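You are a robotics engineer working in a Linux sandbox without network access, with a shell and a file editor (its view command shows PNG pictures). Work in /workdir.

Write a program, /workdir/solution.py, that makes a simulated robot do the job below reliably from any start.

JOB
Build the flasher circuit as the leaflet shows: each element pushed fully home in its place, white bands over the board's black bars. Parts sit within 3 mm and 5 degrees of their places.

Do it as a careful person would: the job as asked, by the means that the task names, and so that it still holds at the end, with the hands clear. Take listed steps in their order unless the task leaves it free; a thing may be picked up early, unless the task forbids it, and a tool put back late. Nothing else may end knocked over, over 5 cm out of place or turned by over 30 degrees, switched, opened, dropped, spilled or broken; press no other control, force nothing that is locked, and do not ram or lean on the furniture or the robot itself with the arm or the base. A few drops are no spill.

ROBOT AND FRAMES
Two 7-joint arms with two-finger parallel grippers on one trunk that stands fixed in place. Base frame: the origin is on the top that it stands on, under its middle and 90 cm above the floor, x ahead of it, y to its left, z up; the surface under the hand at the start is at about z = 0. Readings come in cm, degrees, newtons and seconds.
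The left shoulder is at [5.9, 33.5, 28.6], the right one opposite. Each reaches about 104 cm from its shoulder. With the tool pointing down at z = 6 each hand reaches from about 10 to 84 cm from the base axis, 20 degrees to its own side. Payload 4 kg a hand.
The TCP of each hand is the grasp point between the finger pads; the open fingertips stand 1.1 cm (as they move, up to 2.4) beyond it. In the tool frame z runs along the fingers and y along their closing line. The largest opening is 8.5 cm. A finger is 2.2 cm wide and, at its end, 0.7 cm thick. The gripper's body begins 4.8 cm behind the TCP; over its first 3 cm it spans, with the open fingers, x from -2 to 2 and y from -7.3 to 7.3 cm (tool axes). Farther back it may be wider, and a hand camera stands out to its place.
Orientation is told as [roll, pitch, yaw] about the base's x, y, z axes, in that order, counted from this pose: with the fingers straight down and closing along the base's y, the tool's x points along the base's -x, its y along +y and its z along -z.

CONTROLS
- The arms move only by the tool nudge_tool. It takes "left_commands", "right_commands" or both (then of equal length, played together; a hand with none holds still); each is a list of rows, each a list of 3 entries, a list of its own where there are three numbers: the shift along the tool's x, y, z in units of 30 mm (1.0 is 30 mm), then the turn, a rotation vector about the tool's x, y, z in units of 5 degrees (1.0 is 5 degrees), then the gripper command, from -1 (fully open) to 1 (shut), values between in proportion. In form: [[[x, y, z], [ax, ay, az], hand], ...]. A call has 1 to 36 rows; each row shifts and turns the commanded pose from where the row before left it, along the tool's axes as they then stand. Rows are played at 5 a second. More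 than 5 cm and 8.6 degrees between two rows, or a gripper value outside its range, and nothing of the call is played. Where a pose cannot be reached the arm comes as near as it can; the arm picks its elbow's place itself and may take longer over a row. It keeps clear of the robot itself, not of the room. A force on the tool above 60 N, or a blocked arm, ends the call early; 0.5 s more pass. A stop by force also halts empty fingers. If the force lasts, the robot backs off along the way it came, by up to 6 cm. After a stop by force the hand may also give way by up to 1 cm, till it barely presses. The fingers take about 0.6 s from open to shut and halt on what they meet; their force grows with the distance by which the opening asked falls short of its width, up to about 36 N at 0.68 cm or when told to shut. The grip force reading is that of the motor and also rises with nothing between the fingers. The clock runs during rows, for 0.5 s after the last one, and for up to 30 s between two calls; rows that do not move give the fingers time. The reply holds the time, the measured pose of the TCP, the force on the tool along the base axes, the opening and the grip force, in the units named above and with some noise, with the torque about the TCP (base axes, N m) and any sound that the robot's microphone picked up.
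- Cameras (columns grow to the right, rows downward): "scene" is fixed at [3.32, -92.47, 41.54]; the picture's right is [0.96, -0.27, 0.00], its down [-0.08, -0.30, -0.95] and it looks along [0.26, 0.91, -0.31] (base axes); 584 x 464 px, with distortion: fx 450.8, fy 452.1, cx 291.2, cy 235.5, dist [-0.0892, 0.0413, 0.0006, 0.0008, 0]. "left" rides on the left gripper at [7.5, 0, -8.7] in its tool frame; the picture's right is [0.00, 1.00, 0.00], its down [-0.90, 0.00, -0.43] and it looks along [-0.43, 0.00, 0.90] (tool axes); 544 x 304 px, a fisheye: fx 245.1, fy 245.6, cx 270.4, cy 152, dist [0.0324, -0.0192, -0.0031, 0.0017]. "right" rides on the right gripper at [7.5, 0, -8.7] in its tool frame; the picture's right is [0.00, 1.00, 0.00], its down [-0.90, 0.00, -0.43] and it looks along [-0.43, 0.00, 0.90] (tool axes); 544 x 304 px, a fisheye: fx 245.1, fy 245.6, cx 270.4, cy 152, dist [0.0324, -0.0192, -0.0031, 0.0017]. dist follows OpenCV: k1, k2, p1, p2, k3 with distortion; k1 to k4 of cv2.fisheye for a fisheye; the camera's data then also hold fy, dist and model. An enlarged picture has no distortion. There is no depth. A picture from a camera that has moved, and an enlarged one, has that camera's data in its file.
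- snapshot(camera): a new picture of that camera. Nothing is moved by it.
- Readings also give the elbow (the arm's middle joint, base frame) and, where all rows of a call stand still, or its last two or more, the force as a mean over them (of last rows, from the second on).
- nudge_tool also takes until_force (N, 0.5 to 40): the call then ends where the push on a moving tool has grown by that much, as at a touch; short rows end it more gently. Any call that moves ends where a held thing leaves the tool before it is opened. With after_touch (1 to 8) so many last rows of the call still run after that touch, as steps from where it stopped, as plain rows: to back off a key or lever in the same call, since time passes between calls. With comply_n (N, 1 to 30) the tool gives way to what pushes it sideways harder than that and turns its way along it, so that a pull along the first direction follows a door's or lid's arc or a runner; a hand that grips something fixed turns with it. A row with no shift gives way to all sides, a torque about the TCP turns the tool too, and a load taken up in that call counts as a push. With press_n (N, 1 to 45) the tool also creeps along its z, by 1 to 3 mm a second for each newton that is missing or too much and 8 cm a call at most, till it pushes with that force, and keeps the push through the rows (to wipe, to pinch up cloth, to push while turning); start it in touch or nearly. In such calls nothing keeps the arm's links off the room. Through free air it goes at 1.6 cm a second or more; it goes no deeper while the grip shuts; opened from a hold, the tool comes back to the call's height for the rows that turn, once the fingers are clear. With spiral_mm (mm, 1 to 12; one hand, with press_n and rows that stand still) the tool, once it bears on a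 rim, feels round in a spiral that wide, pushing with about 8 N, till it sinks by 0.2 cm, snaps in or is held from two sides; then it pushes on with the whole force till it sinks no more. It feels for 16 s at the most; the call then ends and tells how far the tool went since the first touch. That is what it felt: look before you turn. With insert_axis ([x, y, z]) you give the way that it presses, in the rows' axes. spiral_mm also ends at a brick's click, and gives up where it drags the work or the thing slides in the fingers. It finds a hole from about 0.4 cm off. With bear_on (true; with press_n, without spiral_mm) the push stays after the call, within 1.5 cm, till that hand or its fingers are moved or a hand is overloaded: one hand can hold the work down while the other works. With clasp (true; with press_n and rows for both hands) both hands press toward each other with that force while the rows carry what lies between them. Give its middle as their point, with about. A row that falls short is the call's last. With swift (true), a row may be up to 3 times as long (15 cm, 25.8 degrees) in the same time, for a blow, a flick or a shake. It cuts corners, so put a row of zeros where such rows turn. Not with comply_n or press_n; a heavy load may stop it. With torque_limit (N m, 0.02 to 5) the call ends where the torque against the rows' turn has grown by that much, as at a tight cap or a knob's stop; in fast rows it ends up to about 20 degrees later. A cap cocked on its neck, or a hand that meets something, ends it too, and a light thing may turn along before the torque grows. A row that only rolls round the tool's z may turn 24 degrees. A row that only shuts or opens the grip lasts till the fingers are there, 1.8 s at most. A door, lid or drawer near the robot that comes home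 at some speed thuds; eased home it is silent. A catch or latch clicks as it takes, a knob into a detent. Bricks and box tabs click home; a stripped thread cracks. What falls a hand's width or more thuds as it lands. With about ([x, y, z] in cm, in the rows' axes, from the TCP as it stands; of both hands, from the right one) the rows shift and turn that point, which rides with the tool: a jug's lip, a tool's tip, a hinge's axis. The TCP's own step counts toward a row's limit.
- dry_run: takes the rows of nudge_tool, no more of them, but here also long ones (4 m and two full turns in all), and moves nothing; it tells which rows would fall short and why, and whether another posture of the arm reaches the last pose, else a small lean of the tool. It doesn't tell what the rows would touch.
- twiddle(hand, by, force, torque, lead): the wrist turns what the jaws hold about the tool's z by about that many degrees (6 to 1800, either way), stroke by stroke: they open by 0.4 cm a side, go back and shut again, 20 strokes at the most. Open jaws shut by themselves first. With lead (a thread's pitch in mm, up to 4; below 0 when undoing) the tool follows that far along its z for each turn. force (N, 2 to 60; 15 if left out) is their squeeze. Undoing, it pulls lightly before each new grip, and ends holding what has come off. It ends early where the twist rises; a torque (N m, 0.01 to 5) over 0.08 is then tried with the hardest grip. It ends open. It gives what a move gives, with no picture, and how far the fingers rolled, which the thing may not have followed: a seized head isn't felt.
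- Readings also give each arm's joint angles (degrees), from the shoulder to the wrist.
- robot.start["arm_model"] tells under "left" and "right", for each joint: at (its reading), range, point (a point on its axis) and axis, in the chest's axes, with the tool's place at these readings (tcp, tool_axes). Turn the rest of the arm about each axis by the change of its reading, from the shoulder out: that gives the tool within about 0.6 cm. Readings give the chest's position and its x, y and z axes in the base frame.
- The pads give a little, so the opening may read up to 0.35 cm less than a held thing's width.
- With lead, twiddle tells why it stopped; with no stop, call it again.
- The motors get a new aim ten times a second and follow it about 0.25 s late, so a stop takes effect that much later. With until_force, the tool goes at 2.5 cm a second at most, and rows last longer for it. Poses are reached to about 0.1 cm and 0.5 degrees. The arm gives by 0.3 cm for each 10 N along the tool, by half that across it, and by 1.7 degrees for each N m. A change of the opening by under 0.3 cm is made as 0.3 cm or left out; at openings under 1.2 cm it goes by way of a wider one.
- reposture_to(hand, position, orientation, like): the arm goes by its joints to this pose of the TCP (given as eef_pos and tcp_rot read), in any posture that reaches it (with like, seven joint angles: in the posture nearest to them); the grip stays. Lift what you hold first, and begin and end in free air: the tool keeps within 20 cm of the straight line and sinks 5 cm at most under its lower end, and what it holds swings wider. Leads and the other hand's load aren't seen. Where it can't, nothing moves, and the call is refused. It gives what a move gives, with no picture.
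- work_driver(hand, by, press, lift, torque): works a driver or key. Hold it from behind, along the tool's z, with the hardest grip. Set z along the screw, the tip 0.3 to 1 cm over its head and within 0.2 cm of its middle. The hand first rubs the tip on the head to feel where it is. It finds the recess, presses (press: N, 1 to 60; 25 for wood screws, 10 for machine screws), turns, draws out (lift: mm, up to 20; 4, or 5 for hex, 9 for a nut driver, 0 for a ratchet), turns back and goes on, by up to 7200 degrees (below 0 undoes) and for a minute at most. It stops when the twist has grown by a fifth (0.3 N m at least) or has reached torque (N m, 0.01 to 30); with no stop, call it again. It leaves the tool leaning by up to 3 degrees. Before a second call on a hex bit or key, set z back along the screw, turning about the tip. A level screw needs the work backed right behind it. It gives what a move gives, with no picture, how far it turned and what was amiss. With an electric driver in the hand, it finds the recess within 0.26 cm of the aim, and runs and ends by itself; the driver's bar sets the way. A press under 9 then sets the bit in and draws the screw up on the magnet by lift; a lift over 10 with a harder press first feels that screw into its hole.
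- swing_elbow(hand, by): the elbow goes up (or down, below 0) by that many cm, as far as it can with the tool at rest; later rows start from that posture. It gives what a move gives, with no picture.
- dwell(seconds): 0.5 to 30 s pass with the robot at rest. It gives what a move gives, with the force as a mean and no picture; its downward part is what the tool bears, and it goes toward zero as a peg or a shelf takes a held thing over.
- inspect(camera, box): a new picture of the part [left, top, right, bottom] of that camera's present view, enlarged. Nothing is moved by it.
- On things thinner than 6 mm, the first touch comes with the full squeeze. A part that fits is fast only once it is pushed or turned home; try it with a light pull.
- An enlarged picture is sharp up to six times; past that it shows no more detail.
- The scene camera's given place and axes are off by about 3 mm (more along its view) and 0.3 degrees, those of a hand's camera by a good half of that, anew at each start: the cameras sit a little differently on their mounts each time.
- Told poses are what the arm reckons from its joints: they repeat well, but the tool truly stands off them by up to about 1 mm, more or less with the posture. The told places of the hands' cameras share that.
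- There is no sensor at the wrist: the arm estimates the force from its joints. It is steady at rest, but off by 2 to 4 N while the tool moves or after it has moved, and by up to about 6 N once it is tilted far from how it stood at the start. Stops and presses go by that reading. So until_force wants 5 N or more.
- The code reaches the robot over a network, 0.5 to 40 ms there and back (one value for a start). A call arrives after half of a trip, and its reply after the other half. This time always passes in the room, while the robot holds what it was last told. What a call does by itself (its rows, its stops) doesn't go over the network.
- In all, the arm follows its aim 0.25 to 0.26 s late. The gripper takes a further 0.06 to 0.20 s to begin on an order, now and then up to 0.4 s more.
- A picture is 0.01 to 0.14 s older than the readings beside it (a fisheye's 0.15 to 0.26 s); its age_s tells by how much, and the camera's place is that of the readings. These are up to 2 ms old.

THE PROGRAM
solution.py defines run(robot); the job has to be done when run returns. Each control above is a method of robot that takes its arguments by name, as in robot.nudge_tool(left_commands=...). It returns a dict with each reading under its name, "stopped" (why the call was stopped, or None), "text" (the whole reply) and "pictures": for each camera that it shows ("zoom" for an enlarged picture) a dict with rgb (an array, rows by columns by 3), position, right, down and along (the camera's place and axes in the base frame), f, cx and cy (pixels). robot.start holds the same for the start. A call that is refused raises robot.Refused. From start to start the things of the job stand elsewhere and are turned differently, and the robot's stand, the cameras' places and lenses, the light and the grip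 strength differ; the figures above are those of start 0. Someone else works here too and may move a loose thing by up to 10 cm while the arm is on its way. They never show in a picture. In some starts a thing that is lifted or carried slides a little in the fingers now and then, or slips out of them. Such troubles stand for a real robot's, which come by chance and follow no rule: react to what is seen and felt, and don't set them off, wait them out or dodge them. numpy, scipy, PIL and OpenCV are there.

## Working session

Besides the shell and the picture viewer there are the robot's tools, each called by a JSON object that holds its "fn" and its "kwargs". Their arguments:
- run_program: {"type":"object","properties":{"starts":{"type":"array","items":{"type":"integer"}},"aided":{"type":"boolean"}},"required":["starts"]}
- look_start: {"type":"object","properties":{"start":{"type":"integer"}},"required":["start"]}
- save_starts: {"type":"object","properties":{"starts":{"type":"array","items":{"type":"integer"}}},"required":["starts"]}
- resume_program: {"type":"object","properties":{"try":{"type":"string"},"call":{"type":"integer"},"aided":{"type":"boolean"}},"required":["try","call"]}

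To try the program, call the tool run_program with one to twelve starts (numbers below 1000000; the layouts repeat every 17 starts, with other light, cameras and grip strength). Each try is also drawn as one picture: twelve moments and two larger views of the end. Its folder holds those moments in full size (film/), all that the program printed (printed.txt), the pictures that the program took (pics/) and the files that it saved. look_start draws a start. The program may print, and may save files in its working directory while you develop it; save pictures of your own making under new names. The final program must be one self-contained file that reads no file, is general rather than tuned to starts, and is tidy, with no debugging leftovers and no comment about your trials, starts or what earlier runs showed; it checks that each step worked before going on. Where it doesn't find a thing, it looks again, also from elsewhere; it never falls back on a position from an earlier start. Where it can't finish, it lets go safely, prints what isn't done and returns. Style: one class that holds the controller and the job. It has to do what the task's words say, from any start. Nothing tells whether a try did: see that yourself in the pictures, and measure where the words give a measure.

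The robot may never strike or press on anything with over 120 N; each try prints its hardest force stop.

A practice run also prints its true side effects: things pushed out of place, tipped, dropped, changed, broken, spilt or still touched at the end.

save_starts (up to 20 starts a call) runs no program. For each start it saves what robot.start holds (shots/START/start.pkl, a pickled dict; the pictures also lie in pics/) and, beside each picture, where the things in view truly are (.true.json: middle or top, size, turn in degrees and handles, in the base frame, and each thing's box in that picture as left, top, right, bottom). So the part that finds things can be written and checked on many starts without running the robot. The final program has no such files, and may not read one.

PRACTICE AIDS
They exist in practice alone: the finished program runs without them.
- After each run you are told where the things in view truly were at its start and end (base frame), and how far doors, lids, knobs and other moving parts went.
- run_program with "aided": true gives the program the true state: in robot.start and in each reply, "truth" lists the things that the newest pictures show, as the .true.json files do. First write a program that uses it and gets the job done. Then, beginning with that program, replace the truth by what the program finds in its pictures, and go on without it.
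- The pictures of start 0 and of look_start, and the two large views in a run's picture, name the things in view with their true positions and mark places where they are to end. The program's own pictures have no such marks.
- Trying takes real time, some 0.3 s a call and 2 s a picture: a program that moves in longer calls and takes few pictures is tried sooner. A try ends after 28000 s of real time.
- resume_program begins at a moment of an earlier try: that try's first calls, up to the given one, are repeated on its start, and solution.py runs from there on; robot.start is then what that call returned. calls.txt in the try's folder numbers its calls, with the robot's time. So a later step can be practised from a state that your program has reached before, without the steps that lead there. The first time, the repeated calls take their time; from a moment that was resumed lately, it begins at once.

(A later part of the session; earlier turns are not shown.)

```bash
cd /workdir/dev; cat p0_head.py p1_arm.py
```

```text
"""Builds the flasher circuit on its plug-in board.

Lengths are in cm and angles in radians unless a name says otherwise. A pose is a 4 x 4 matrix in the base
frame. An element's own frame sits in the middle of its body: x along it, y across it, z from its pins to its
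top. The board's frame sits in the middle of its top: x away from the reader, y to the reader's left.
"""
import bisect
import itertools
import warnings
from types import SimpleNamespace as Record

import cv2
import numpy as np
from scipy import ndimage
from scipy.optimize import least_squares
from scipy.spatial.transform import Rotation

HANDS = ("left", "right")
OTHER = {"left": "right", "right": "left"}
SIDE = {"left": 1, "right": -1}
DOWN = np.diag([-1.0, 1.0, -1.0])
UP = np.array([0.0, 0.0, 1.0])
CUBE_TURNS = Rotation.create_group("O").as_matrix().round()
CAMERA_AT = np.array([7.5, 0.0, -8.7])
CAMERA_LEAN = np.radians(25.5)
WIDE_BOXES = ([95, 0, 275, 180], [265, 0, 445, 180])
HOVER = 8.0
TOUCH, PUSH = 8.0, 38.0

# The kit. Places are listed in the leaflet's order: kind, x, y and the turn of the element in degrees.
PLACES = [
    ("transistor", -5.0, 8.0, 0), ("transistor", -5.0, -12.2, 0),
    ("capacitor", -0.8, 2.9, 90), ("capacitor", -0.8, -9.1, 90),
    ("yellow resistor", 2.0, 7.05, 0), ("yellow resistor", 2.0, -13.15, 0),
    ("blue resistor", 6.4, -0.9, 0), ("blue resistor", 6.4, -5.3, 0),
    ("green lamp", 6.4, -13.15, 0), ("red lamp", 6.4, 7.05, 0),
    ("link", -4.2, -0.9, 0), ("link", -4.2, -5.3, 0), ("link", -8.8, 10.8, 90),
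    ("switch", 6.4, 13.2, 0), ("diode", 2.0, 13.2, 0), ("fuse", -2.4, 13.2, 0),
]
KINDS = list(dict.fromkeys(place[0] for place in PLACES))
BANDED = ("capacitor", "green lamp", "red lamp", "diode")
KEYED = BANDED + ("transistor",)
SLABS = ("rack", "tray")
JUNCTIONS = [(9.18, 7.05), (9.18, -0.9), (9.18, -5.3), (-0.8, 7.05), (-0.8, -0.9), (-0.8, -5.3),
             (-0.8, -13.15), (-8.8, 7.05)]
BOARD = np.array([21.0, 31.0, 2.4])
HALF = {kind: np.array([1.8, 0.85, 1.25]) for kind in KINDS}
HALF.update({"transistor": np.array([1.8, 1.8, 1.25]), "link": np.array([1.8, 0.85, 0.95])})
PINS = {kind: np.array([[0.95, 0.0], [-0.95, 0.0]]) for kind in KINDS}
PINS["transistor"] = np.array([[0.95, -0.95], [-0.95, -0.95], [0.0, 0.95]])
PIN_LENGTH, PIN_RADIUS, SOCKET_RADIUS, SOCKET_RIM, BEVEL = 1.5, 0.2, 0.25, 0.1, 0.1
BAND, BAR, RING = 0.55, 1.65, 1.22
SYMBOL = [((0, 0.42), (0, 1.65)), ((-0.65, 0.42), (0.65, 0.42)), ((0.3, 0.42), (0.95, -0.7)),
          ((-0.3, 0.42), (-0.95, -0.7)), ((0.95, -0.7), (1.55, -0.7)), ((-0.95, -0.7), (-1.55, -0.7))]
HALF.update({"rack": np.array([12.5, 4.8, 1.0]), "tray": np.array([14.0, 6.6, 0.35])})
LEAFLET, LEAFLET_LEAN = (19.5, 42.0, 32.0), np.radians(30)

# Colours beside the board's white, as logarithms: red over green, blue over green, brightness.
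COLOURS = {
    "table": (0.09, -0.14, -0.41), "wood": (0.28, -0.44, -0.55), "link": (0.01, -0.02, 0.0),
    "switch": (-0.01, 0.04, -0.5), "transistor": (0.02, 0.02, -1.5), "capacitor": (-1.0, 0.0, -0.8),
    "yellow resistor": (0.2, -1.25, -0.55), "blue resistor": (-0.5, 0.58, -0.78), "fuse": (0.35, 0.64, -0.72),
    "green lamp": (-0.75, -0.62, -0.95), "red lamp": (1.15, -0.05, -0.98), "diode": (0.67, -0.9, -0.78),
}
NAMES = list(COLOURS)
LOOK_ALIKE = (("link", "switch"), ("switch", "transistor"))
#GLOBALS

def pose_of(rotation=None, position=None):
    """A pose, or a stack of poses, from rotation matrices and positions."""
    rotation = np.eye(3) if rotation is None else np.asarray(rotation, float)
    position = np.zeros(3) if position is None else np.asarray(position, float)
    pose = np.zeros(np.broadcast_shapes(rotation.shape[:-2], position.shape[:-1]) + (4, 4))
    pose[..., :3, :3], pose[..., :3, 3], pose[..., 3, 3] = rotation, position, 1.0
    return pose


def shift(x=0.0, y=0.0, z=0.0):
    return pose_of(position=np.stack(np.broadcast_arrays(x, y, z), -1))


def turn(x=0.0, y=0.0, z=0.0):
    vector = np.stack(np.broadcast_arrays(x, y, z), -1).astype(float)
    return pose_of(Rotation.from_rotvec(vector.reshape(-1, 3)).as_matrix().reshape(vector.shape + (3,)))


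def twist(vector):
    """The pose made of a shift and a rotation vector, six numbers along the last axis."""
    parts = np.moveaxis(np.asarray(vector, float), -1, 0)
    return shift(*parts[:3]) @ turn(*parts[3:6])


def inverse(pose):
    back = np.swapaxes(pose[..., :3, :3], -1, -2)
    return pose_of(back, -(back @ pose[..., :3, 3:])[..., 0])


def carry(pose, points):
    """Points (n, 3) of the frame of each pose, told in the outer frame."""
    return points @ np.swapaxes(pose[..., :3, :3], -1, -2) + pose[..., None, :3, 3]


def angle_of(pose):
    return np.arccos(np.clip((np.trace(pose[..., :3, :3], axis1=-2, axis2=-1) - 1) / 2, -1, 1))


def length(vectors):
    return np.sqrt(np.einsum("...i,...i->...", vectors, vectors))


def unit(vectors):
    return vectors / np.maximum(length(vectors), 1e-9)[..., None]


def aligned(pose, direction, goal):
    """The pose turned about its own middle by the least that takes a direction to a goal."""
    axis = np.cross(direction, goal)
    spin = unit(axis) * np.arctan2(length(axis), direction @ goal)
    return pose_of(turn(*spin)[:3, :3] @ pose[:3, :3], pose[:3, 3])


def best_of(options):
    """Of pairs of a thing and its merit, the one with the highest merit."""
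    return max(options, key=lambda option: option[1])


def between(start, goal, step=4.5, swing=np.radians(8)):
    """Evenly spaced poses on the straight way from start (left out) to goal."""
    move = goal[:3, 3] - start[:3, 3]
    spin = Rotation.from_matrix(start[:3, :3].T @ goal[:3, :3]).as_rotvec()
    count = max(1, int(np.ceil(max(length(move) / step, length(spin) / swing))))
    share = np.arange(1, count + 1)[:, None] / count
    return pose_of(start[:3, :3] @ turn(*(share * spin).T)[:, :3, :3], start[:3, 3] + share * move)


def block(frame, low, high):
    """A box as (pose of its middle, half sizes), from two of its corners in a frame."""
    low, high = np.asarray(low, float), np.asarray(high, float)
    return frame @ shift(*(low + high) / 2), np.abs(high - low) / 2


def corners_of(half):
    return np.array(list(itertools.product((-1, 1), repeat=3))) * half


def distance_to(boxes, points):
    """Signed distance from each point to the nearest of the boxes."""
    nearest = np.full(points.shape[:-1], 99.0)
    for pose, half in boxes:
        over = np.abs((points - pose[:3, 3]) @ pose[:3, :3]) - half
        worst = np.maximum(np.maximum(over[..., 0], over[..., 1]), over[..., 2])
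        nearest = np.minimum(nearest, length(np.maximum(over, 0)) + np.minimum(worst, 0))
    return nearest


def hidden_by(boxes, eye, points):
    """Whether a box stands between the eye and each point."""
    hidden = np.zeros(points.shape[:-1], bool)
    for pose, half in boxes:
        start = (eye - pose[:3, 3]) @ pose[:3, :3]
        way = (points - eye) @ pose[:3, :3] + 1e-9
        middle, spread = -start / way, np.abs(half / way)
        enter, leave = (middle - spread).max(-1), (middle + spread).min(-1)
        hidden |= (enter < leave) & (enter < 1) & (leave > 0)
    return hidden


def sample(image, pixels):
    """Bilinear values of an image at pixel places of any shape."""
    flat = pixels.reshape(-1, 2).astype(np.float32)
    padded = np.concatenate([flat, np.zeros((-len(flat) % 512 or 512, 2), np.float32)]).reshape(-1, 512, 2)
    values = cv2.remap(image, padded, None, cv2.INTER_LINEAR, borderMode=cv2.BORDER_REPLICATE)
    return values.reshape((-1,) + image.shape[2:])[:len(flat)].reshape(pixels.shape[:-1] + image.shape[2:])


class Flasher:
    """The controller of both arms and the job that they do."""

    def __init__(self, robot):
        self.robot = robot
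        self.state = robot.start
        self.random = np.random.default_rng(0)
        self.arm = {hand: self.read_arm(hand) for hand in HANDS}
        self.aim = {hand: self.tool(hand) for hand in HANDS}
        self.grip = {hand: -1.0 for hand in HANDS}
        self.held = {hand: None for hand in HANDS}
        self.mount = {hand: np.zeros(7) for hand in HANDS}
        self.white = {hand: np.zeros(3, np.float32) for hand in HANDS}
        self.colours = dict(COLOURS)
        self.board = None
        self.fixtures = None
        self.slabs = []
        self.parts = []
        self.misses = []
        self.outlines = {}
        self.places = [Record(kind=kind, frame=shift(x, y) @ turn(z=np.radians(spin)), part=None, done=False)
                       for kind, x, y, spin in PLACES]
        self.wall = max(46.0, (self.spheres("left", self.joints("left"))[0][0, :, 1] + 7.0).max())

    # ---- readings and kinematics ----

    def tool(self, hand):
        rotation = Rotation.from_euler("xyz", self.state[hand + "_tcp_rot"], degrees=True).as_matrix()
        return pose_of(rotation @ DOWN, self.state[hand + "_eef_pos"])

    def joints(self, hand):
        return np.radians(self.state[hand + "_joint angles"])

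    def gap(self, hand):
        return self.state[hand + "_finger_gap"]

    def force(self, hand):
        return np.array(self.state[hand + "_wrist_force"])

    def holding(self, hand):
        """Whether the fingers are still as far apart as the element in them is wide."""
        return self.held[hand] is not None and -0.55 < self.gap(hand) - self.held[hand].width < 0.3

    def read_arm(self, hand):
        model = self.state["arm_model"][hand]
        chest = pose_of(np.transpose(self.state["chest axes"]), self.state["chest position"])
        axes = unit(np.array(model["axis"]) @ chest[:3, :3].T)
        cross = np.cross(np.eye(3), axes[:, None])
        tool = pose_of(Rotation.from_matrix(np.transpose(model["tool_axes"])).as_matrix(), model["tcp"])
        low, high = np.radians(model["range"]).T
        return Record(at=np.radians(model["at"]), points=carry(chest, np.array(model["point"])), axes=axes,
                      cross=cross, square=cross @ cross, tool=chest @ tool, low=low, high=high)

    def forward(self, hand, angles):
        """Tool poses, joint places and joint axes for a stack of postures."""
        arm = self.arm[hand]
        change = (np.atleast_2d(angles) - arm.at)[..., None, None]
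        turns = np.eye(3) + np.sin(change) * arm.cross + (1 - np.cos(change)) * arm.square
        rotation, offset = np.eye(3), np.zeros((len(turns), 3))
        points, axes = np.empty((2, len(turns), 7, 3))
        for joint in range(7):
            points[:, joint], axes[:, joint] = rotation @ arm.points[joint] + offset, rotation @ arm.axes[joint]
            rotation = rotation @ turns[:, joint]
            offset = points[:, joint] - rotation @ arm.points[joint]
        return pose_of(rotation, offset) @ arm.tool, points, axes

    def reach(self, hand, goals, angles, rounds, spare=None):
        """Postures that reach the goals by the least joint motion, and by how much each still misses."""
        arm, angles = self.arm[hand], np.atleast_2d(angles)
        for index in range(rounds + 1):
            tools, points, axes = self.forward(hand, angles)
            spin = Rotation.from_matrix(goals[..., :3, :3] @ np.swapaxes(tools[:, :3, :3], 1, 2)).as_rotvec()
            error = np.hstack([(goals[..., :3, 3] - tools[:, :3, 3]) / 30, spin])
            if index == rounds or np.abs(error).max() < 1e-3:
                break
            lever = np.concatenate([np.cross(axes, tools[:, None, :3, 3] - points) / 30, axes], 2)
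            normal = np.swapaxes(lever, 1, 2) @ lever + 1e-3 * np.eye(6)
            step = (lever @ np.linalg.solve(normal, error[..., None]))[..., 0]
            angles = angles + step * np.minimum(1, 0.5 / (np.abs(step).max(1, keepdims=True) + 1e-9))
            if spare is not None:
                angles = np.clip(angles, arm.low + spare, arm.high - spare)
        return angles, length(error)

    def follow(self, hand, angles, poses):
        """The postures through which rows along these poses take the arm, and whether it can keep to them."""
        arm, angles = self.arm[hand], np.atleast_2d(angles)
        track, fine = [], np.ones(len(angles), bool)
        for pose in poses:
            moved, miss = self.reach(hand, pose, angles, 3)
            fine &= (miss < 4e-3) & (np.abs(moved - angles).max(1) < 0.4)
            fine &= ((moved > arm.low + 0.05) & (moved < arm.high - 0.05)).all(1)
            angles = moved
            track.append(moved)
        return np.stack(track, 1), fine

    # ---- the robot's shape and the room ----

    @staticmethod
    def tip(gap):
        """How far the fingertips stand beyond the TCP."""
        return np.interp(gap, [0, 1.7, 2.5, 3.6, 4.7, 6.4, 8.5], [2.38, 2.4, 2.37, 2.28, 2.14, 1.8, 1.12])

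    def hand_boxes(self, gap):
        """The gripper in its tool frame: both pads first, then the rest of the fingers, the body and camera."""
        tip, inner, frame = self.tip(gap), gap / 2, np.eye(4)
        finger = [(1.1, 0.0, 0.73, 3.75, 0.0), (0.8, 0.7, 1.35, 3.9, 0.68), (0.8, 1.3, 1.9, 3.9, 2.0),
                  (1.5, 0.0, 3.1, 5.4, 3.7), (1.9, -0.3, 3.1 + (3.9 - inner) / 2, 7.3, 5.4)]
        boxes = [block(frame, (-wide, side * (inner + near), tip - back), (wide, side * (inner + far), tip - front))
                 for wide, near, far, back, front in finger for side in (-1, 1)]
        return boxes + [block(frame, low, high) for low, high in (
            ((-2, -7, -9), (2, 7, -4.8)), ((-3.8, -3.8, -14.5), (3.8, 3.8, -7.8)),
            ((-5.6, -2.2, -10.5), (-2, 2.2, -6.5)), ((6.0, -2.2, -12), (10, 2.2, -8.3)))]

    def hand_points(self, gap):
        """Points over the gripper's outside, close together on the fingers."""
        gap = round(gap, 1)
        if gap not in self.outlines:
            points = []
            for index, (pose, half) in enumerate(self.hand_boxes(gap)):
                counts = np.ceil(2 * half / (0.4 if index < 4 else 0.8 if index < 8 else 1.8)).astype(int) + 1
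                grid = np.stack(np.meshgrid(*(np.linspace(-1, 1, n) for n in counts)), -1).reshape(-1, 3)
                outside = (np.abs(grid[:, :2]).max(1) == 1) | (grid[:, 2] == 1)
                points.append(carry(pose, grid[outside] * half))
            self.outlines[gap] = np.vstack(points)
        return self.outlines[gap]

    def hand_clearance(self, tool, gap, boxes, fingers_only=False):
        """How far the gripper keeps from some boxes."""
        points = self.hand_points(gap)
        return distance_to(boxes, carry(tool, points[points[:, 2] > -2.0] if fingers_only else points)).min()

    def spheres(self, hand, angles, gap=None):
        """Balls that cover the arm (the first twelve), the hand and what it holds: middles and radii."""
        tools, points, _ = self.forward(hand, angles)
        gap = self.gap(hand) if gap is None else gap
        links = [(1, 3, 0.3, 5.5), (1, 3, 0.55, 5.5), (1, 3, 0.8, 6.0), (1, 3, 1.0, 7.0), (3, 5, 0.25, 6.0),
                 (3, 5, 0.5, 5.0), (3, 5, 0.75, 5.0), (3, 5, 1.0, 5.8), (5, 6, 0.35, 4.8), (5, 6, 0.7, 4.4)]
        middles = np.stack([points[:, a] + share * (points[:, b] - points[:, a]) for a, b, share, _ in links], 1)
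        balls = [(5.0, -2.2, -16.0, 3.5), (5.0, 2.2, -16.0, 3.5), (0, 0, -14.5, 4.4), (0, 0, -9.5, 4.2),
                 (8.0, 0, -10.0, 2.8), (-4.0, 0, -8.7, 2.8), (0, 0, -6.3, 2.6)]
        for side in (-1, 1):
            inner, tip = side * gap / 2, self.tip(gap)
            balls += [(0, side * 4.9, -6.6, 2.6), (0, inner + side * 1.6, tip - 4.8, 2.1),
                      (0, inner + side * 0.7, tip - 2.6, 1.4), (0, inner + side * 0.5, tip - 0.9, 1.3)]
        part = self.held[hand]
        if part is not None:
            balls += [(*carry(part.in_hand, np.array([[0, 0, -0.5]]))[0], 2.6 + 0.5 * (part.kind == "transistor"))]
        balls = np.array(balls)
        return np.concatenate([middles, carry(tools, balls[:, :3])], 1), np.r_[[link[3] for link in links], balls[:, 3]]

    @staticmethod
    def part_boxes(kind, pose):
        """An element's body, then its pins."""
        half = HALF[kind]
        return [(pose, half)] + [(pose @ shift(x, y, -half[2] - PIN_LENGTH / 2),
                                  np.array([PIN_RADIUS, PIN_RADIUS, PIN_LENGTH / 2])) for x, y in PINS[kind]]

    def robot_boxes(self):
        """The robot's mast and the columns that its arms stand on."""
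        boxes = [block(np.eye(4), (-10, -4.2, 0), (5.2, 4.2, 10.5)),
                 block(turn(y=-0.1), (-6, -2.8, 0), (2.5, 2.8, 120))]
        for hand, spin in itertools.product(HANDS, np.arange(4) * np.pi / 4):
            boxes.append(block(shift(*self.arm[hand].points[0, :2]) @ turn(z=spin), (-4.8, -2, 0), (4.8, 2, 22)))
        return boxes

    def board_box(self):
        return block(self.board, BOARD * (-0.5, -0.5, -1), BOARD * (0.5, 0.5, 0))

    def room(self):
        """What stands still, the table first. Until it has been looked at, the table counts as laden."""
        frame = np.eye(4)
        boxes = [block(frame, (-99, -199, -9), (199, 199, 0)), block(frame, (-99, self.wall, 0), (199, 199, 199)),
                 block(frame, (-99, -199, 0), (-9, 199, 199))] + self.robot_boxes()
        if self.fixtures is None:
            return boxes + [block(frame, (x, -199, 0), (199, 199, z)) for x, z in ((12, 9), (58, 27), (66, 199))]
        return boxes + [self.board_box()] + self.fixtures

    def obstacles(self, near=None, within=20.0, without=None):
        """The room and the elements that lie in it, or those of them that come near a point."""
        boxes = self.room()
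        for part in self.parts:
            if part is not without:
                boxes += self.part_boxes(part.kind, part.pose)
        return boxes if near is None else [box for box in boxes if distance_to([box], near) < within]

    def clearance(self, hand, angles, arm_only=False):
        """For each posture, how far the arm keeps from the room, from itself and from the other arm."""
        angles = np.atleast_2d(angles)
        middles, radii = self.spheres(hand, angles)
        boxes = self.room() + [(pose @ shift(z=-0.6), half + (0, 0, 0.9)) for pose, half in self.bodies()]
        count = 12 if arm_only else len(radii)
        clear = (distance_to(boxes, middles[:, :count]) - radii[:count]).min(1)
        own = np.concatenate([middles[:, :3], self.arm[hand].points[[1]] - [[0, 0, 0], [0, 0, 8]]
                              + np.zeros((len(angles), 1, 1))], 1)
        clear = np.minimum(clear, (length(middles[:, 7:, None] - own[:, None]) - radii[7:, None] - 5.5).min((1, 2)))
        others, sizes = self.spheres(OTHER[hand], self.joints(OTHER[hand]))
        apart = length(middles[:, :, None] - others[:, None]) - radii[:, None] - sizes
        if arm_only:
            apart[:, 12:, 12:] = 99.0
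        shoulder = self.arm[OTHER[hand]].points[1] - [[0, 0, 0], [0, 0, 8]]
        beside = length(middles[:, :, None] - shoulder) - radii[:, None] - 6.5
        return np.minimum(clear, np.minimum(apart.min((1, 2)), beside.min((1, 2))))

    # ---- moving ----

    def play(self, hand, poses, rest=0, **options):
        """Rows through the poses, then some that stand still. Tells whether the call ran to its end."""
        rows, last = [], self.aim[hand]
        for pose in poses:
            for step in between(last, pose, 4.9, np.radians(8.5)):
                move = inverse(last) @ step
                spin = Rotation.from_matrix(move[:3, :3]).as_rotvec(degrees=True)
                rows.append([(move[:3, 3] / 3).tolist(), (spin / 5).tolist(), self.grip[hand]])
                last = step
        rows += [[[0, 0, 0], [0, 0, 0], self.grip[hand]]] * rest
        for first in range(0, len(rows), 36):
            self.state = self.robot.nudge_tool(**{hand + "_commands": rows[first:first + 36]}, **options)
            if self.state["stopped"]:
                break
        miss = inverse(last) @ self.tool(hand)
        done = not self.state["stopped"] and length(miss[:3, 3]) < 2.0 and angle_of(miss) < 0.1
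        self.aim[hand] = last if done and "press_n" not in options else self.tool(hand)
        return done

    def line(self, hand, goal, step=4.5, **options):
        return self.play(hand, between(self.aim[hand], goal, step), **options)

    def settle(self, hand, goal, within=0.04, rounds=3):
        """Small corrections until the measured pose is the goal."""
        for _ in range(rounds):
            miss = inverse(self.tool(hand)) @ goal
            if length(miss[:3, 3]) < within and angle_of(miss) < 0.005:
                break
            self.play(hand, [self.aim[hand] @ miss], rest=1)

    def set_gap(self, hand, gap):
        """Opens the fingers to a width; a width of zero shuts them on whatever is there."""
        self.grip[hand] = float(np.clip(1 - gap / 4.25, -1, 1))
        self.play(hand, [], rest=1)
        if gap > 0 and abs(self.gap(hand) - gap) > 0.35:
            self.play(hand, [], rest=3)

    def repose(self, hand, angles):
        """One move by the joints."""
        goal = self.forward(hand, angles)[0][0]
        with warnings.catch_warnings():
            warnings.simplefilter("ignore")
            orientation = Rotation.from_matrix(goal[:3, :3] @ DOWN).as_euler("xyz", degrees=True)
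        try:
            self.state = self.robot.reposture_to(hand=hand, position=goal[:3, 3].tolist(),
                                                 orientation=orientation.tolist(), like=np.degrees(angles).tolist())
        except self.robot.Refused:
            return False
        done = not self.state["stopped"] and length(self.tool(hand)[:3, 3] - goal[:3, 3]) < 1.0
        self.aim[hand] = goal if done else self.tool(hand)
        return done

    def strain(self, hand, angles):
        """How awkward each posture is: elbow swung aside, joints near their ends, far from where the arm is."""
        arm = self.arm[hand]
        spare = np.minimum(angles - arm.low, arm.high - angles)
        odd = 0.8 * angles[:, 2] ** 2 + 3 * np.minimum(angles[:, 1] + 0.15, 0) ** 2
        odd += 4 * np.minimum(angles[:, 5] - 0.3, 0) ** 2 + 6 * (np.minimum(spare - 0.3, 0) ** 2).sum(1)
        return odd + 0.35 * np.abs(angles - self.joints(hand)).max(1)

    def seeds(self, hand, count):
        """Postures from which to search: the present one, then common ones."""
        spread = self.random.normal(size=(count, 7)) * (0.6, 0.2, 0.5, 0.2, 0.6, 0.3, 0)
        common = np.radians([20, 25, 0, 95, 0, 65, 0]) + spread
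        common[:, 6] = np.linspace(-2.4, 2.4, count)
        common[0] = self.joints(hand)
        return common

    def postures(self, hand, goal, then=(), close=False, count=24):
        """Good postures at a goal from which rows along the poses in then can be played, the best first."""
        angles, miss = self.reach(hand, goal, self.seeds(hand, count), 25, spare=0.1)
        angles = angles[miss < 3e-3]
        if len(angles):
            clear = self.clearance(hand, angles, arm_only=close)
            cost = self.strain(hand, angles) + 0.3 * np.maximum(3 - clear, 0)
            angles = angles[np.argsort(cost)][clear[np.argsort(cost)] > 0.6]
        return angles[self.can_go_on(hand, angles, then)] if len(angles) else angles

    def can_go_on(self, hand, angles, then):
        if not len(then):
            return np.ones(len(angles), bool)
        track, fine = self.follow(hand, angles, then)
        clear = self.clearance(hand, track.reshape(-1, 7), arm_only=True).reshape(track.shape[:2])
        return fine & (clear.min(1) > 0.4)

    def passable(self, hand, track):
        """Whether postures along a way keep clear, or at its ends at least as clear as the ends themselves."""
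        clear = self.clearance(hand, track.reshape(-1, 7)).reshape(track.shape[:-1])
        ramp = np.linspace(0, 4, clear.shape[-1])
        needed = np.minimum(1.2, np.minimum(clear[..., :1] - 0.3 + ramp, clear[..., -1:] - 0.3 + ramp[::-1]))
        return (clear > needed).all(-1)

    def ways(self, hand, goal):
        """Ways by the joints to a posture, as lists of the postures at their bends."""
        start = self.joints(hand)
        steps = int(np.abs(goal - start).max() / 0.12) + 6
        if self.passable(hand, np.linspace(start, goal, steps)):
            yield [start, goal]
        arm = self.arm[hand]
        for spread in (0.2, 0.4, 0.7):
            share = self.random.uniform(0.2, 0.8, (40, 1))
            bends = start + share * (goal - start) + self.random.normal(size=(40, 7)) * spread
            bends[:, 1] -= spread / 2
            bends = np.clip(bends, arm.low + 0.15, arm.high - 0.15)
            bends = bends[self.clearance(hand, bends) > 2.5]
            for bend in bends[np.argsort(np.abs(bends - start).max(1) + np.abs(bends - goal).max(1))][:12]:
                if self.passable(hand, np.vstack([np.linspace(start, bend, steps), np.linspace(bend, goal, steps)])):
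                    yield [start, bend, goal]

    def rows_for(self, hand, way, goal, then):
        """Poses along a way, if rows through them leave the arm clear and in nearly the planned posture."""
        dense = np.vstack([np.linspace(a, b, 80) for a, b in zip(way, way[1:])])
        tools = self.forward(hand, dense)[0]
        moves = inverse(tools[:-1]) @ tools[1:]
        paces = np.maximum(length(moves[:, :3, 3]) / 4.2, angle_of(moves) / np.radians(7.5))
        gone = np.r_[0, np.cumsum(np.maximum(paces, np.abs(np.diff(dense, axis=0)).max(1) / 0.2))]
        marks = np.linspace(0, gone[-1], int(gone[-1]) + 2)[1:]
        poses = self.forward(hand, np.stack([np.interp(marks, gone, column) for column in dense.T], 1))[0]
        poses[-1] = goal
        track, fine = self.follow(hand, way[0], poses)
        end = track[:, -1]
        if fine[0] and self.strain(hand, end)[0] < self.strain(hand, way[-1][None])[0] + 0.5:
            if self.clearance(hand, end, arm_only=True)[0] > 0.6 and self.can_go_on(hand, end, then)[0]:
                if self.passable(hand, np.vstack([way[0], track[0]])):
                    return poses
        return None

    def travel(self, hand, goal, then=(), postures=None):
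        """Takes the tool through free air to a goal. Tells whether it got there."""
        postures = self.postures(hand, goal, then) if postures is None else postures
        for angles in postures[:4]:
            for way in itertools.islice(self.ways(hand, angles), 2):
                poses = self.rows_for(hand, way, goal, then)
                if poses is not None:
                    arrived = self.play(hand, poses, rest=2)
                else:
                    stops = [stop for a, b in zip(way, way[1:])
                             for stop in np.linspace(a, b, int(np.abs(b - a).max() / 1.6) + 2)[1:]]
                    arrived = all(self.repose(hand, stop) for stop in stops) and self.play(hand, [goal], rest=2)
                if self.held[hand] is not None and not self.holding(hand):
                    return False
                if arrived and length(self.tool(hand)[:3, 3] - goal[:3, 3]) < 0.5:
                    return True
                if self.state["stopped"]:
                    self.back_off(hand, way[0])
                    return False
                if np.abs(self.joints(hand) - way[0]).max() > 0.02:
                    break
        return False

    def back_off(self, hand, start):
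        """After meeting something, goes a little way back toward the posture that the move began in."""
        way = start - self.joints(hand)
        steps = self.joints(hand) + np.linspace(0, min(1.0, 0.3 / (np.abs(way).max() + 1e-6)), 5)[1:, None] * way
        self.play(hand, self.forward(hand, steps)[0])

    def park(self, hand):
        """Takes a hand up and to its own side, unless it is there already."""
        goals = [shift(x, SIDE[hand] * y, z) @ turn(z=spin) @ pose_of(DOWN)
                 for x, y, z, spin in ((44, 30, 42, np.pi), (38, 24, 42, np.pi), (36, 29, 36, np.pi / 2))]
        if any(length(self.tool(hand)[:3, 3] - goal[:3, 3]) < 1 for goal in goals):
            return True
        if any(self.travel(hand, goal) for goal in goals):
            return True
        self.line(hand, shift(z=8) @ self.aim[hand], step=1.0, until_force=2 * TOUCH)
        return any(self.travel(hand, goal) for goal in goals)
```

```bash
cd /workdir/dev; cat p2_board.py p3_colour.py
```

```text
    # ---- pictures ----

    def picture(self, hand, target=None, radius=4.0, box=None):
        """An enlarged picture from a hand's camera, of a box of its view or of a ball about a point."""
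        lens = self.robot.start["pictures"][hand]
        rows, columns = lens["rgb"].shape[:2]
        if box is None:
            x, y, z = carry(inverse(self.camera_of(self.tool(hand))), target[None])[0]
            middle = np.array([lens["cx"], lens["cy"]]) + lens["f"] * np.arctan2(np.hypot(x, y), z) * unit(np.array([x, y]))
            half = np.clip(lens["f"] * np.arctan(radius / np.sqrt(x * x + y * y + z * z)), 45, 140)
            middle = np.clip(middle, half, (columns - half, rows - half))
            box = [*(middle - half), *(middle + half)]
        shot = self.robot.inspect(camera=hand, box=[int(round(edge)) for edge in box])["pictures"]["zoom"]
        axes = Rotation.from_matrix(np.column_stack([shot["right"], shot["down"], shot["along"]])).as_matrix()
        middles, radii = self.spheres(OTHER[hand], self.joints(OTHER[hand]))
        count = 12 if self.held[OTHER[hand]] is not None else len(radii)
        view = Record(hand=hand, rgb=shot["rgb"], told=pose_of(axes, shot["position"]), told_f=shot["f"],
                      middle=np.array([shot["cx"], shot["cy"]]), tool=self.tool(hand), gap=self.gap(hand),
                      holding=self.held[hand] is not None, others=(middles[0, :count], radii[:count]), maps={})
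        self.rectify(view)
        return view

    def rectify(self, view, mount=None):
        """Corrects a view by what is known of how its camera really sits."""
        mount = self.mount[view.hand] if mount is None else mount
        view.pose, view.f = view.told @ twist(mount[:6]), view.told_f * (1 + mount[6])
        view.eye = view.pose[:3, 3]

    @staticmethod
    def camera_of(tool):
        lean = turn(y=-CAMERA_LEAN) @ turn(z=np.pi / 2)
        return tool @ shift(*CAMERA_AT) @ lean

    @staticmethod
    def tool_for(eye, target, heading, row=0.25):
        """The tool pose that puts the camera at eye and the target a little above the middle of its picture."""
        sight = unit(np.asarray(target, float) - eye)
        across = unit(np.cross(sight, [np.cos(heading), np.sin(heading), 0.0]))
        frame = pose_of(np.column_stack([np.cross(across, sight), across, sight]), eye)
        return frame @ turn(y=CAMERA_LEAN - row) @ shift(*-CAMERA_AT)

    @staticmethod
    def project(view, points):
        local = (points - view.eye) @ view.pose[:3, :3]
        return view.middle + view.f * local[..., :2] / np.maximum(local[..., 2:], 0.1)

    @staticmethod
    def ground(view, pixels, height):
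        """Where the rays through pixels meet a level plane."""
        rays = np.concatenate([(pixels - view.middle) / view.f, np.ones(pixels.shape[:-1] + (1,))], -1)
        rays = rays @ view.pose[:3, :3].T
        return view.eye + rays * (height - view.eye[2]) / np.minimum(rays[..., 2:], -1e-3)

    def blot(self, view, image, corners):
        """Paints out what a convex thing covers in a picture."""
        if ((corners - view.eye) @ view.pose[:3, 2]).min() > 0.5:
            outline = np.clip(self.project(view, corners), -4000, 4000).round().astype(np.int32)
            cv2.fillConvexPoly(image, cv2.convexHull(outline), 0)

    def free_of_robot(self, view):
        """The part of a picture that shows neither the other arm nor, unless they hold something, the fingers."""
        if "free" not in view.maps:
            free = np.pad(np.ones(np.subtract(view.rgb.shape[:2], 4), np.uint8), 2)
            for pose, half in [] if view.holding else self.hand_boxes(view.gap)[:-3]:
                self.blot(view, free, carry(view.tool @ pose, corners_of(half + 0.04)))
            for middle, radius in zip(*view.others):
                self.blot(view, free, middle + 1.1 * radius * unit(corners_of(np.ones(3))))
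            for pose, half in self.robot_boxes():
                for height in np.arange(2 - half[2], min(half[2], 40 - half[2]), 4.0):
                    self.blot(view, free, carry(pose @ shift(z=height), corners_of(np.r_[half[:2], 2.0])))
            view.maps["free"] = free
        return view.maps["free"]

    def in_sight(self, view, points, border=3):
        """Whether points lie in a picture and are not behind the robot."""
        pixels = self.project(view, points)
        inside = ((pixels > border) & (pixels < np.array(view.rgb.shape[1::-1]) - 1 - border)).all(-1)
        return inside & (sample(self.free_of_robot(view), pixels) > 0)

    @staticmethod
    def grey(view):
        if "grey" not in view.maps:
            view.maps["grey"] = cv2.GaussianBlur(view.rgb.astype(np.float32).mean(2), (0, 0), 0.7)
        return view.maps["grey"]

    # ---- the board ----

    def sockets(self, place):
        return carry(place.frame, np.pad(PINS[place.kind], ((0, 0), (0, 1))))

    def marks(self):
        """The round black marks that are not covered by an element, in the board's frame."""
        empty = [self.sockets(place) for place in self.places if place.part is None]
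        return np.vstack(empty + [np.pad(JUNCTIONS, ((0, 0), (0, 1)))])

    def spot_board(self, view):
        """The board's pose from the pattern of its sockets, anywhere in a picture; None if it isn't there."""
        grey = np.log(self.grey(view) + 5)
        size = SOCKET_RADIUS * view.f / (view.eye[2] - BOARD[2])
        spots = cv2.GaussianBlur(grey, (0, 0), 1.4 * size) - cv2.GaussianBlur(grey, (0, 0), 0.6 * size)
        rows, columns = np.nonzero((spots == cv2.dilate(spots, np.ones((7, 7)))) & (spots > 0.2))
        strongest = np.argsort(-spots[rows, columns])[:300]
        found = self.ground(view, np.stack([columns, rows], 1)[strongest].astype(float), BOARD[2])
        found, marks = found[:, 0] + 1j * found[:, 1], self.marks() @ (1, 1j, 0)
        first, second = np.nonzero(np.abs(np.abs(found[:, None] - found) - 1.9) < 0.2)
        best, board = min(14, len(marks) * 0.55), None
        for a, b in zip(*np.nonzero(np.triu(np.abs(np.abs(marks[:, None] - marks) - 1.9) < 0.01))):
            for i, j in zip(first, second):
                spin = (found[j] - found[i]) / (marks[b] - marks[a])
                spin /= abs(spin)
                offset = found[i] - spin * marks[a]
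                for tolerance in (0.7, 0.35):
                    apart = np.abs((spin * marks + offset)[:, None] - found)
                    close = apart.min(1) < tolerance
                    if close.sum() <= best:
                        break
                    model, seen = marks[close], found[apart.argmin(1)[close]]
                    spin = np.vdot(model - model.mean(), seen - seen.mean())
                    spin /= abs(spin)
                    offset = seen.mean() - spin * model.mean()
                else:
                    best, board = close.sum(), shift(offset.real, offset.imag, BOARD[2]) @ turn(z=np.angle(spin))
        return board

    def centre_marks(self, view, board, marks, search=0.55):
        """Those marks that show whole near where they are expected, and the pixels of their middles."""
        grey, covers = self.grey(view), self.bodies()
        if self.held[view.hand] is not None:
            covers.append((view.tool @ self.held[view.hand].in_hand, HALF[self.held[view.hand].kind]))
        angles = np.linspace(0, 2 * np.pi, 24, endpoint=False)
        rays, radii = np.stack([np.cos(angles), np.sin(angles), 0 * angles], 1), np.linspace(0.05, 0.42, 38)
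        grid = np.mgrid[-search:search:15j, -search:search:15j, 0:1].reshape(3, -1).T
        points = carry(board, marks)
        shown = self.in_sight(view, points, 8) & ~hidden_by(covers, view.eye, points)
        kept, pixels = [], []
        for mark, point in zip(marks[shown], points[shown]):
            inner, outer = (np.log(5 + sample(grey, self.project(view, point + grid[:, None] + radius * rays)))
                            for radius in (0.12, 0.42))
            point = point + grid[(np.quantile(outer, 0.3, axis=1) - inner.mean(1)).argmax()]
            for _ in range(3):
                profiles = sample(grey, self.project(view, point + rays[:, None] * radii[:, None]))
                dark, light = np.median(profiles[:, :4]), np.median(profiles[:, -12:])
                lit = np.clip((profiles - dark) / max(light - dark, 1.0) * 3 - 1, 0, 1)
                rim = radii[-1] - np.maximum.accumulate(lit, 1).sum(1) * 0.01
                good = np.abs(rim - SOCKET_RADIUS) < 0.12
                for tolerance in (0.05, 0.025):
                    basis = np.c_[rays[:, :2], np.ones(len(rays))]
                    circle = np.linalg.lstsq(basis[good], rim[good], rcond=None)[0]
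                    good = np.abs(basis @ circle - rim) < tolerance
                point = point + (circle[0], circle[1], 0)
            if good.sum() >= 15 and abs(circle[2] - SOCKET_RADIUS) < 0.05 and light > 1.8 * dark:
                kept.append(mark)
                pixels.append(self.project(view, point))
        return np.reshape(kept, (-1, 3)), np.reshape(pixels, (-1, 2))

    def calibrate(self, views):
        """Finds the board and how both cameras really sit, from views of its sockets."""
        seen = [(view, *self.centre_marks(view, self.board, self.marks(), 0.7)) for view in views]
        seen = [entry for entry in seen if len(entry[1]) >= 8]
        mount_spread = np.array([0.2, 0.2, 0.3, 0.004, 0.004, 0.004, 0.003])
        arm_spread = np.array([0.04, 0.04, 0.04, 0.0007, 0.0007, 0.0007])

        def unpack(values):
            board = self.board @ shift(values[0], values[1]) @ turn(z=values[2] / 20)
            return board, dict(zip(HANDS, values[3:17].reshape(2, 7) * mount_spread))

        def misfit(values):
            board, mounts = unpack(values)
            errors = [values[3:]]
            for (view, marks, pixels), slack in zip(seen, values[17:].reshape(-1, 6)):
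                self.rectify(view, mounts[view.hand] + np.r_[slack * arm_spread, 0])
                error = (self.project(view, carry(board, marks)) - pixels).ravel() / 0.3
                errors.append(error / (1 + error ** 2 / 4) ** 0.25)
            return np.concatenate(errors)

        self.board, self.mount = unpack(least_squares(misfit, np.zeros(17 + 6 * len(seen)), max_nfev=30).x)
        for view in views:
            self.rectify(view)
            view.maps.clear()

    def look(self, hand, eye, target, boxes=None, radius=5.0, headings=None):
        """Pictures of a target from a camera place, with the hand turned whichever way is easiest."""
        eye, options = np.asarray(eye, float), []
        for heading in np.arange(8) * np.pi / 4 if headings is None else headings:
            goal = self.tool_for(eye, target, heading)
            postures = self.postures(hand, goal, count=10)
            if len(postures):
                options.append((self.strain(hand, postures[:1])[0], goal, postures))
        for _, goal, postures in sorted(options, key=lambda option: option[0])[:2]:
            if self.travel(hand, goal, postures=postures):
                if boxes is None:
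                    return [self.picture(hand, np.asarray(target, float), radius)]
                return [self.picture(hand, box=box) for box in boxes]
        return []

    def find_board(self, hand):
        """Looks for the board from above, further and further afield."""
        for x, y in ((33, 0), (33, 15), (33, -15), (22, 0), (44, 0), (33, 30), (33, -30)):
            for view in self.look(hand, (x, y, 46), (x, y, 0), radius=20, headings=(0, np.pi)):
                board = self.spot_board(view)
                if board is not None:
                    self.board = board
                    return view
        return None

    # ---- colours ----

    @staticmethod
    def tone_of(rgb):
        red, green, blue = np.moveaxis(np.log(np.asarray(rgb, np.float32) + 4), -1, 0)
        return np.stack([red - green, blue - green, (red + green + blue) / 3], -1)

    def balance(self, views):
        """Learns each camera's white from the board, and the table's colour from the strip in front of it."""
        paper = carry(self.board, np.mgrid[-9:9:19j, -14:14:29j, 0:1].reshape(3, -1).T)
        strip = carry(self.board, np.mgrid[-22:-12:11j, -20:20:41j, 0:1].reshape(3, -1).T - UP * BOARD[2])
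        whites, tables = {hand: [] for hand in HANDS}, []
        for view in views:
            seen = [points[self.in_sight(view, points)] for points in (paper, strip)]
            tones = [np.median(self.tone_of(sample(view.rgb, self.project(view, points))), 0)
                     for points in seen if len(points) > 60]
            if len(seen[0]) > 60:
                whites[view.hand].append(tones[0] * (1, 1, 0))
                tables += [tone - tones[0] for tone in tones[1:]]
        for hand in HANDS:
            self.white[hand] = np.median(whites[hand] or whites[OTHER[hand]], 0).astype(np.float32)
        if tables:
            self.colours["table"] = tuple(np.median(tables, 0))

    def lit(self, view):
        """How bright white would be in each part of a picture, judged by the table, the wood and the board."""
        if "lit" not in view.maps:
            tones = self.tone_of(cv2.resize(view.rgb, (68, 68), interpolation=cv2.INTER_AREA)) - self.white[view.hand]
            pixels = (np.mgrid[0:68, 0:68].T + 0.5) * view.rgb.shape[0] / 68
            on_board = (np.abs(carry(inverse(self.board), self.ground(view, pixels, BOARD[2]))[..., :2])
                        < BOARD[:2] / 2).all(-1)
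            guess, weight = np.zeros((2, 68, 68), np.float32)
            for name, where in (("table", ~on_board), ("wood", ~on_board), ("link", on_board)):
                match = where & (length(tones[..., :2] - self.colours[name][:2]) < 0.08)
                guess[match], weight[match] = tones[match, 2] - self.colours[name][2], 1.0
            usual = np.quantile(guess[weight > 0], 0.6) if weight.sum() > 50 else 5.1
            weight *= np.abs(guess - usual) < 0.4
            blur = np.clip(4.0 * view.f / view.eye[2] * 68 / view.rgb.shape[0], 4, 20)
            view.maps["lit"] = ((cv2.GaussianBlur(guess * weight, (0, 0), blur) + 0.02 * usual)
                                / (cv2.GaussianBlur(weight, (0, 0), blur) + 0.02))
        return view.maps["lit"]

    def cut_out(self, view, low, high, scale):
        """A part of a picture, scaled, as a view of its own that holds tones in place of colours."""
        size = np.maximum(((high - low) * scale).astype(int), 2)
        pixels = np.mgrid[0:size[0], 0:size[1]].T / scale + low
        soft = cv2.GaussianBlur(view.rgb.astype(np.float32), (0, 0), max(0.6, 0.5 / scale))
        tones = self.tone_of(sample(soft, pixels)) - self.white[view.hand]
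        tones[..., 2] -= sample(self.lit(view), (pixels + 0.5) * 68 / view.rgb.shape[0] - 0.5)
        return Record(pose=view.pose, eye=view.eye, f=view.f * scale, middle=(view.middle - low) * scale,
                      tones=tones, free=sample(self.free_of_robot(view), pixels) * np.float32(1))

    def unlikeness(self, tones):
        """How unlike each tone is to each of the known colours, allowing for shade and for glare."""
        def spaced(tone):
            strength = length(tone[..., :2])[..., None] + 1e-6
            return np.concatenate([tone[..., :2] * np.arcsinh(strength / 0.3) / strength * 8, tone[..., 2:] * 4], -1)

        def logs(colour):
            return np.array([colour[0], 0, colour[1]]) + colour[2] - (colour[0] + colour[1]) / 3

        shade, glare = (grid.reshape(-1, 1) for grid in np.meshgrid((0.12, 0.25, 0.5, 1.0, 1.4), (0, 0.03, 0.09, 0.25)))
        light = shade * np.exp(2.2 * logs(np.multiply(self.colours["table"], (1, 1, 0))) * (shade < 0.3) * 0.6)
        flat, result = spaced(tones).reshape(-1, 3).astype(np.float32), []
        for name, colour in self.colours.items():
            rarity = 1.1 * np.log(shade) ** 2 + 14 * glare + 6 * (shade < 0.2) * (name in ("table", "wood"))
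            looks = self.tone_of(200 * (light * np.exp(2.2 * logs(colour)) + glare) ** (1 / 2.2) - 4) - UP * np.log(200)
            looks = spaced(looks).astype(np.float32)
            result.append((looks @ flat.T * -2 + (length(looks)[:, None] ** 2 + rarity).astype(np.float32)).min(0))
        return (np.stack(result, -1) + length(flat)[:, None] ** 2).reshape(tones.shape[:-1] + (-1,))

    def labelled(self, view):
        """A whole picture at half size with the name of the likeliest colour at each pixel."""
        if "labelled" not in view.maps:
            small = self.cut_out(view, np.zeros(2), np.array(view.rgb.shape[1::-1]), 0.5)
            small.labels = np.where(small.free > 0, self.unlikeness(small.tones).argmin(-1), 255).astype(np.uint8)
            view.maps["labelled"] = small
        return view.maps["labelled"]
```

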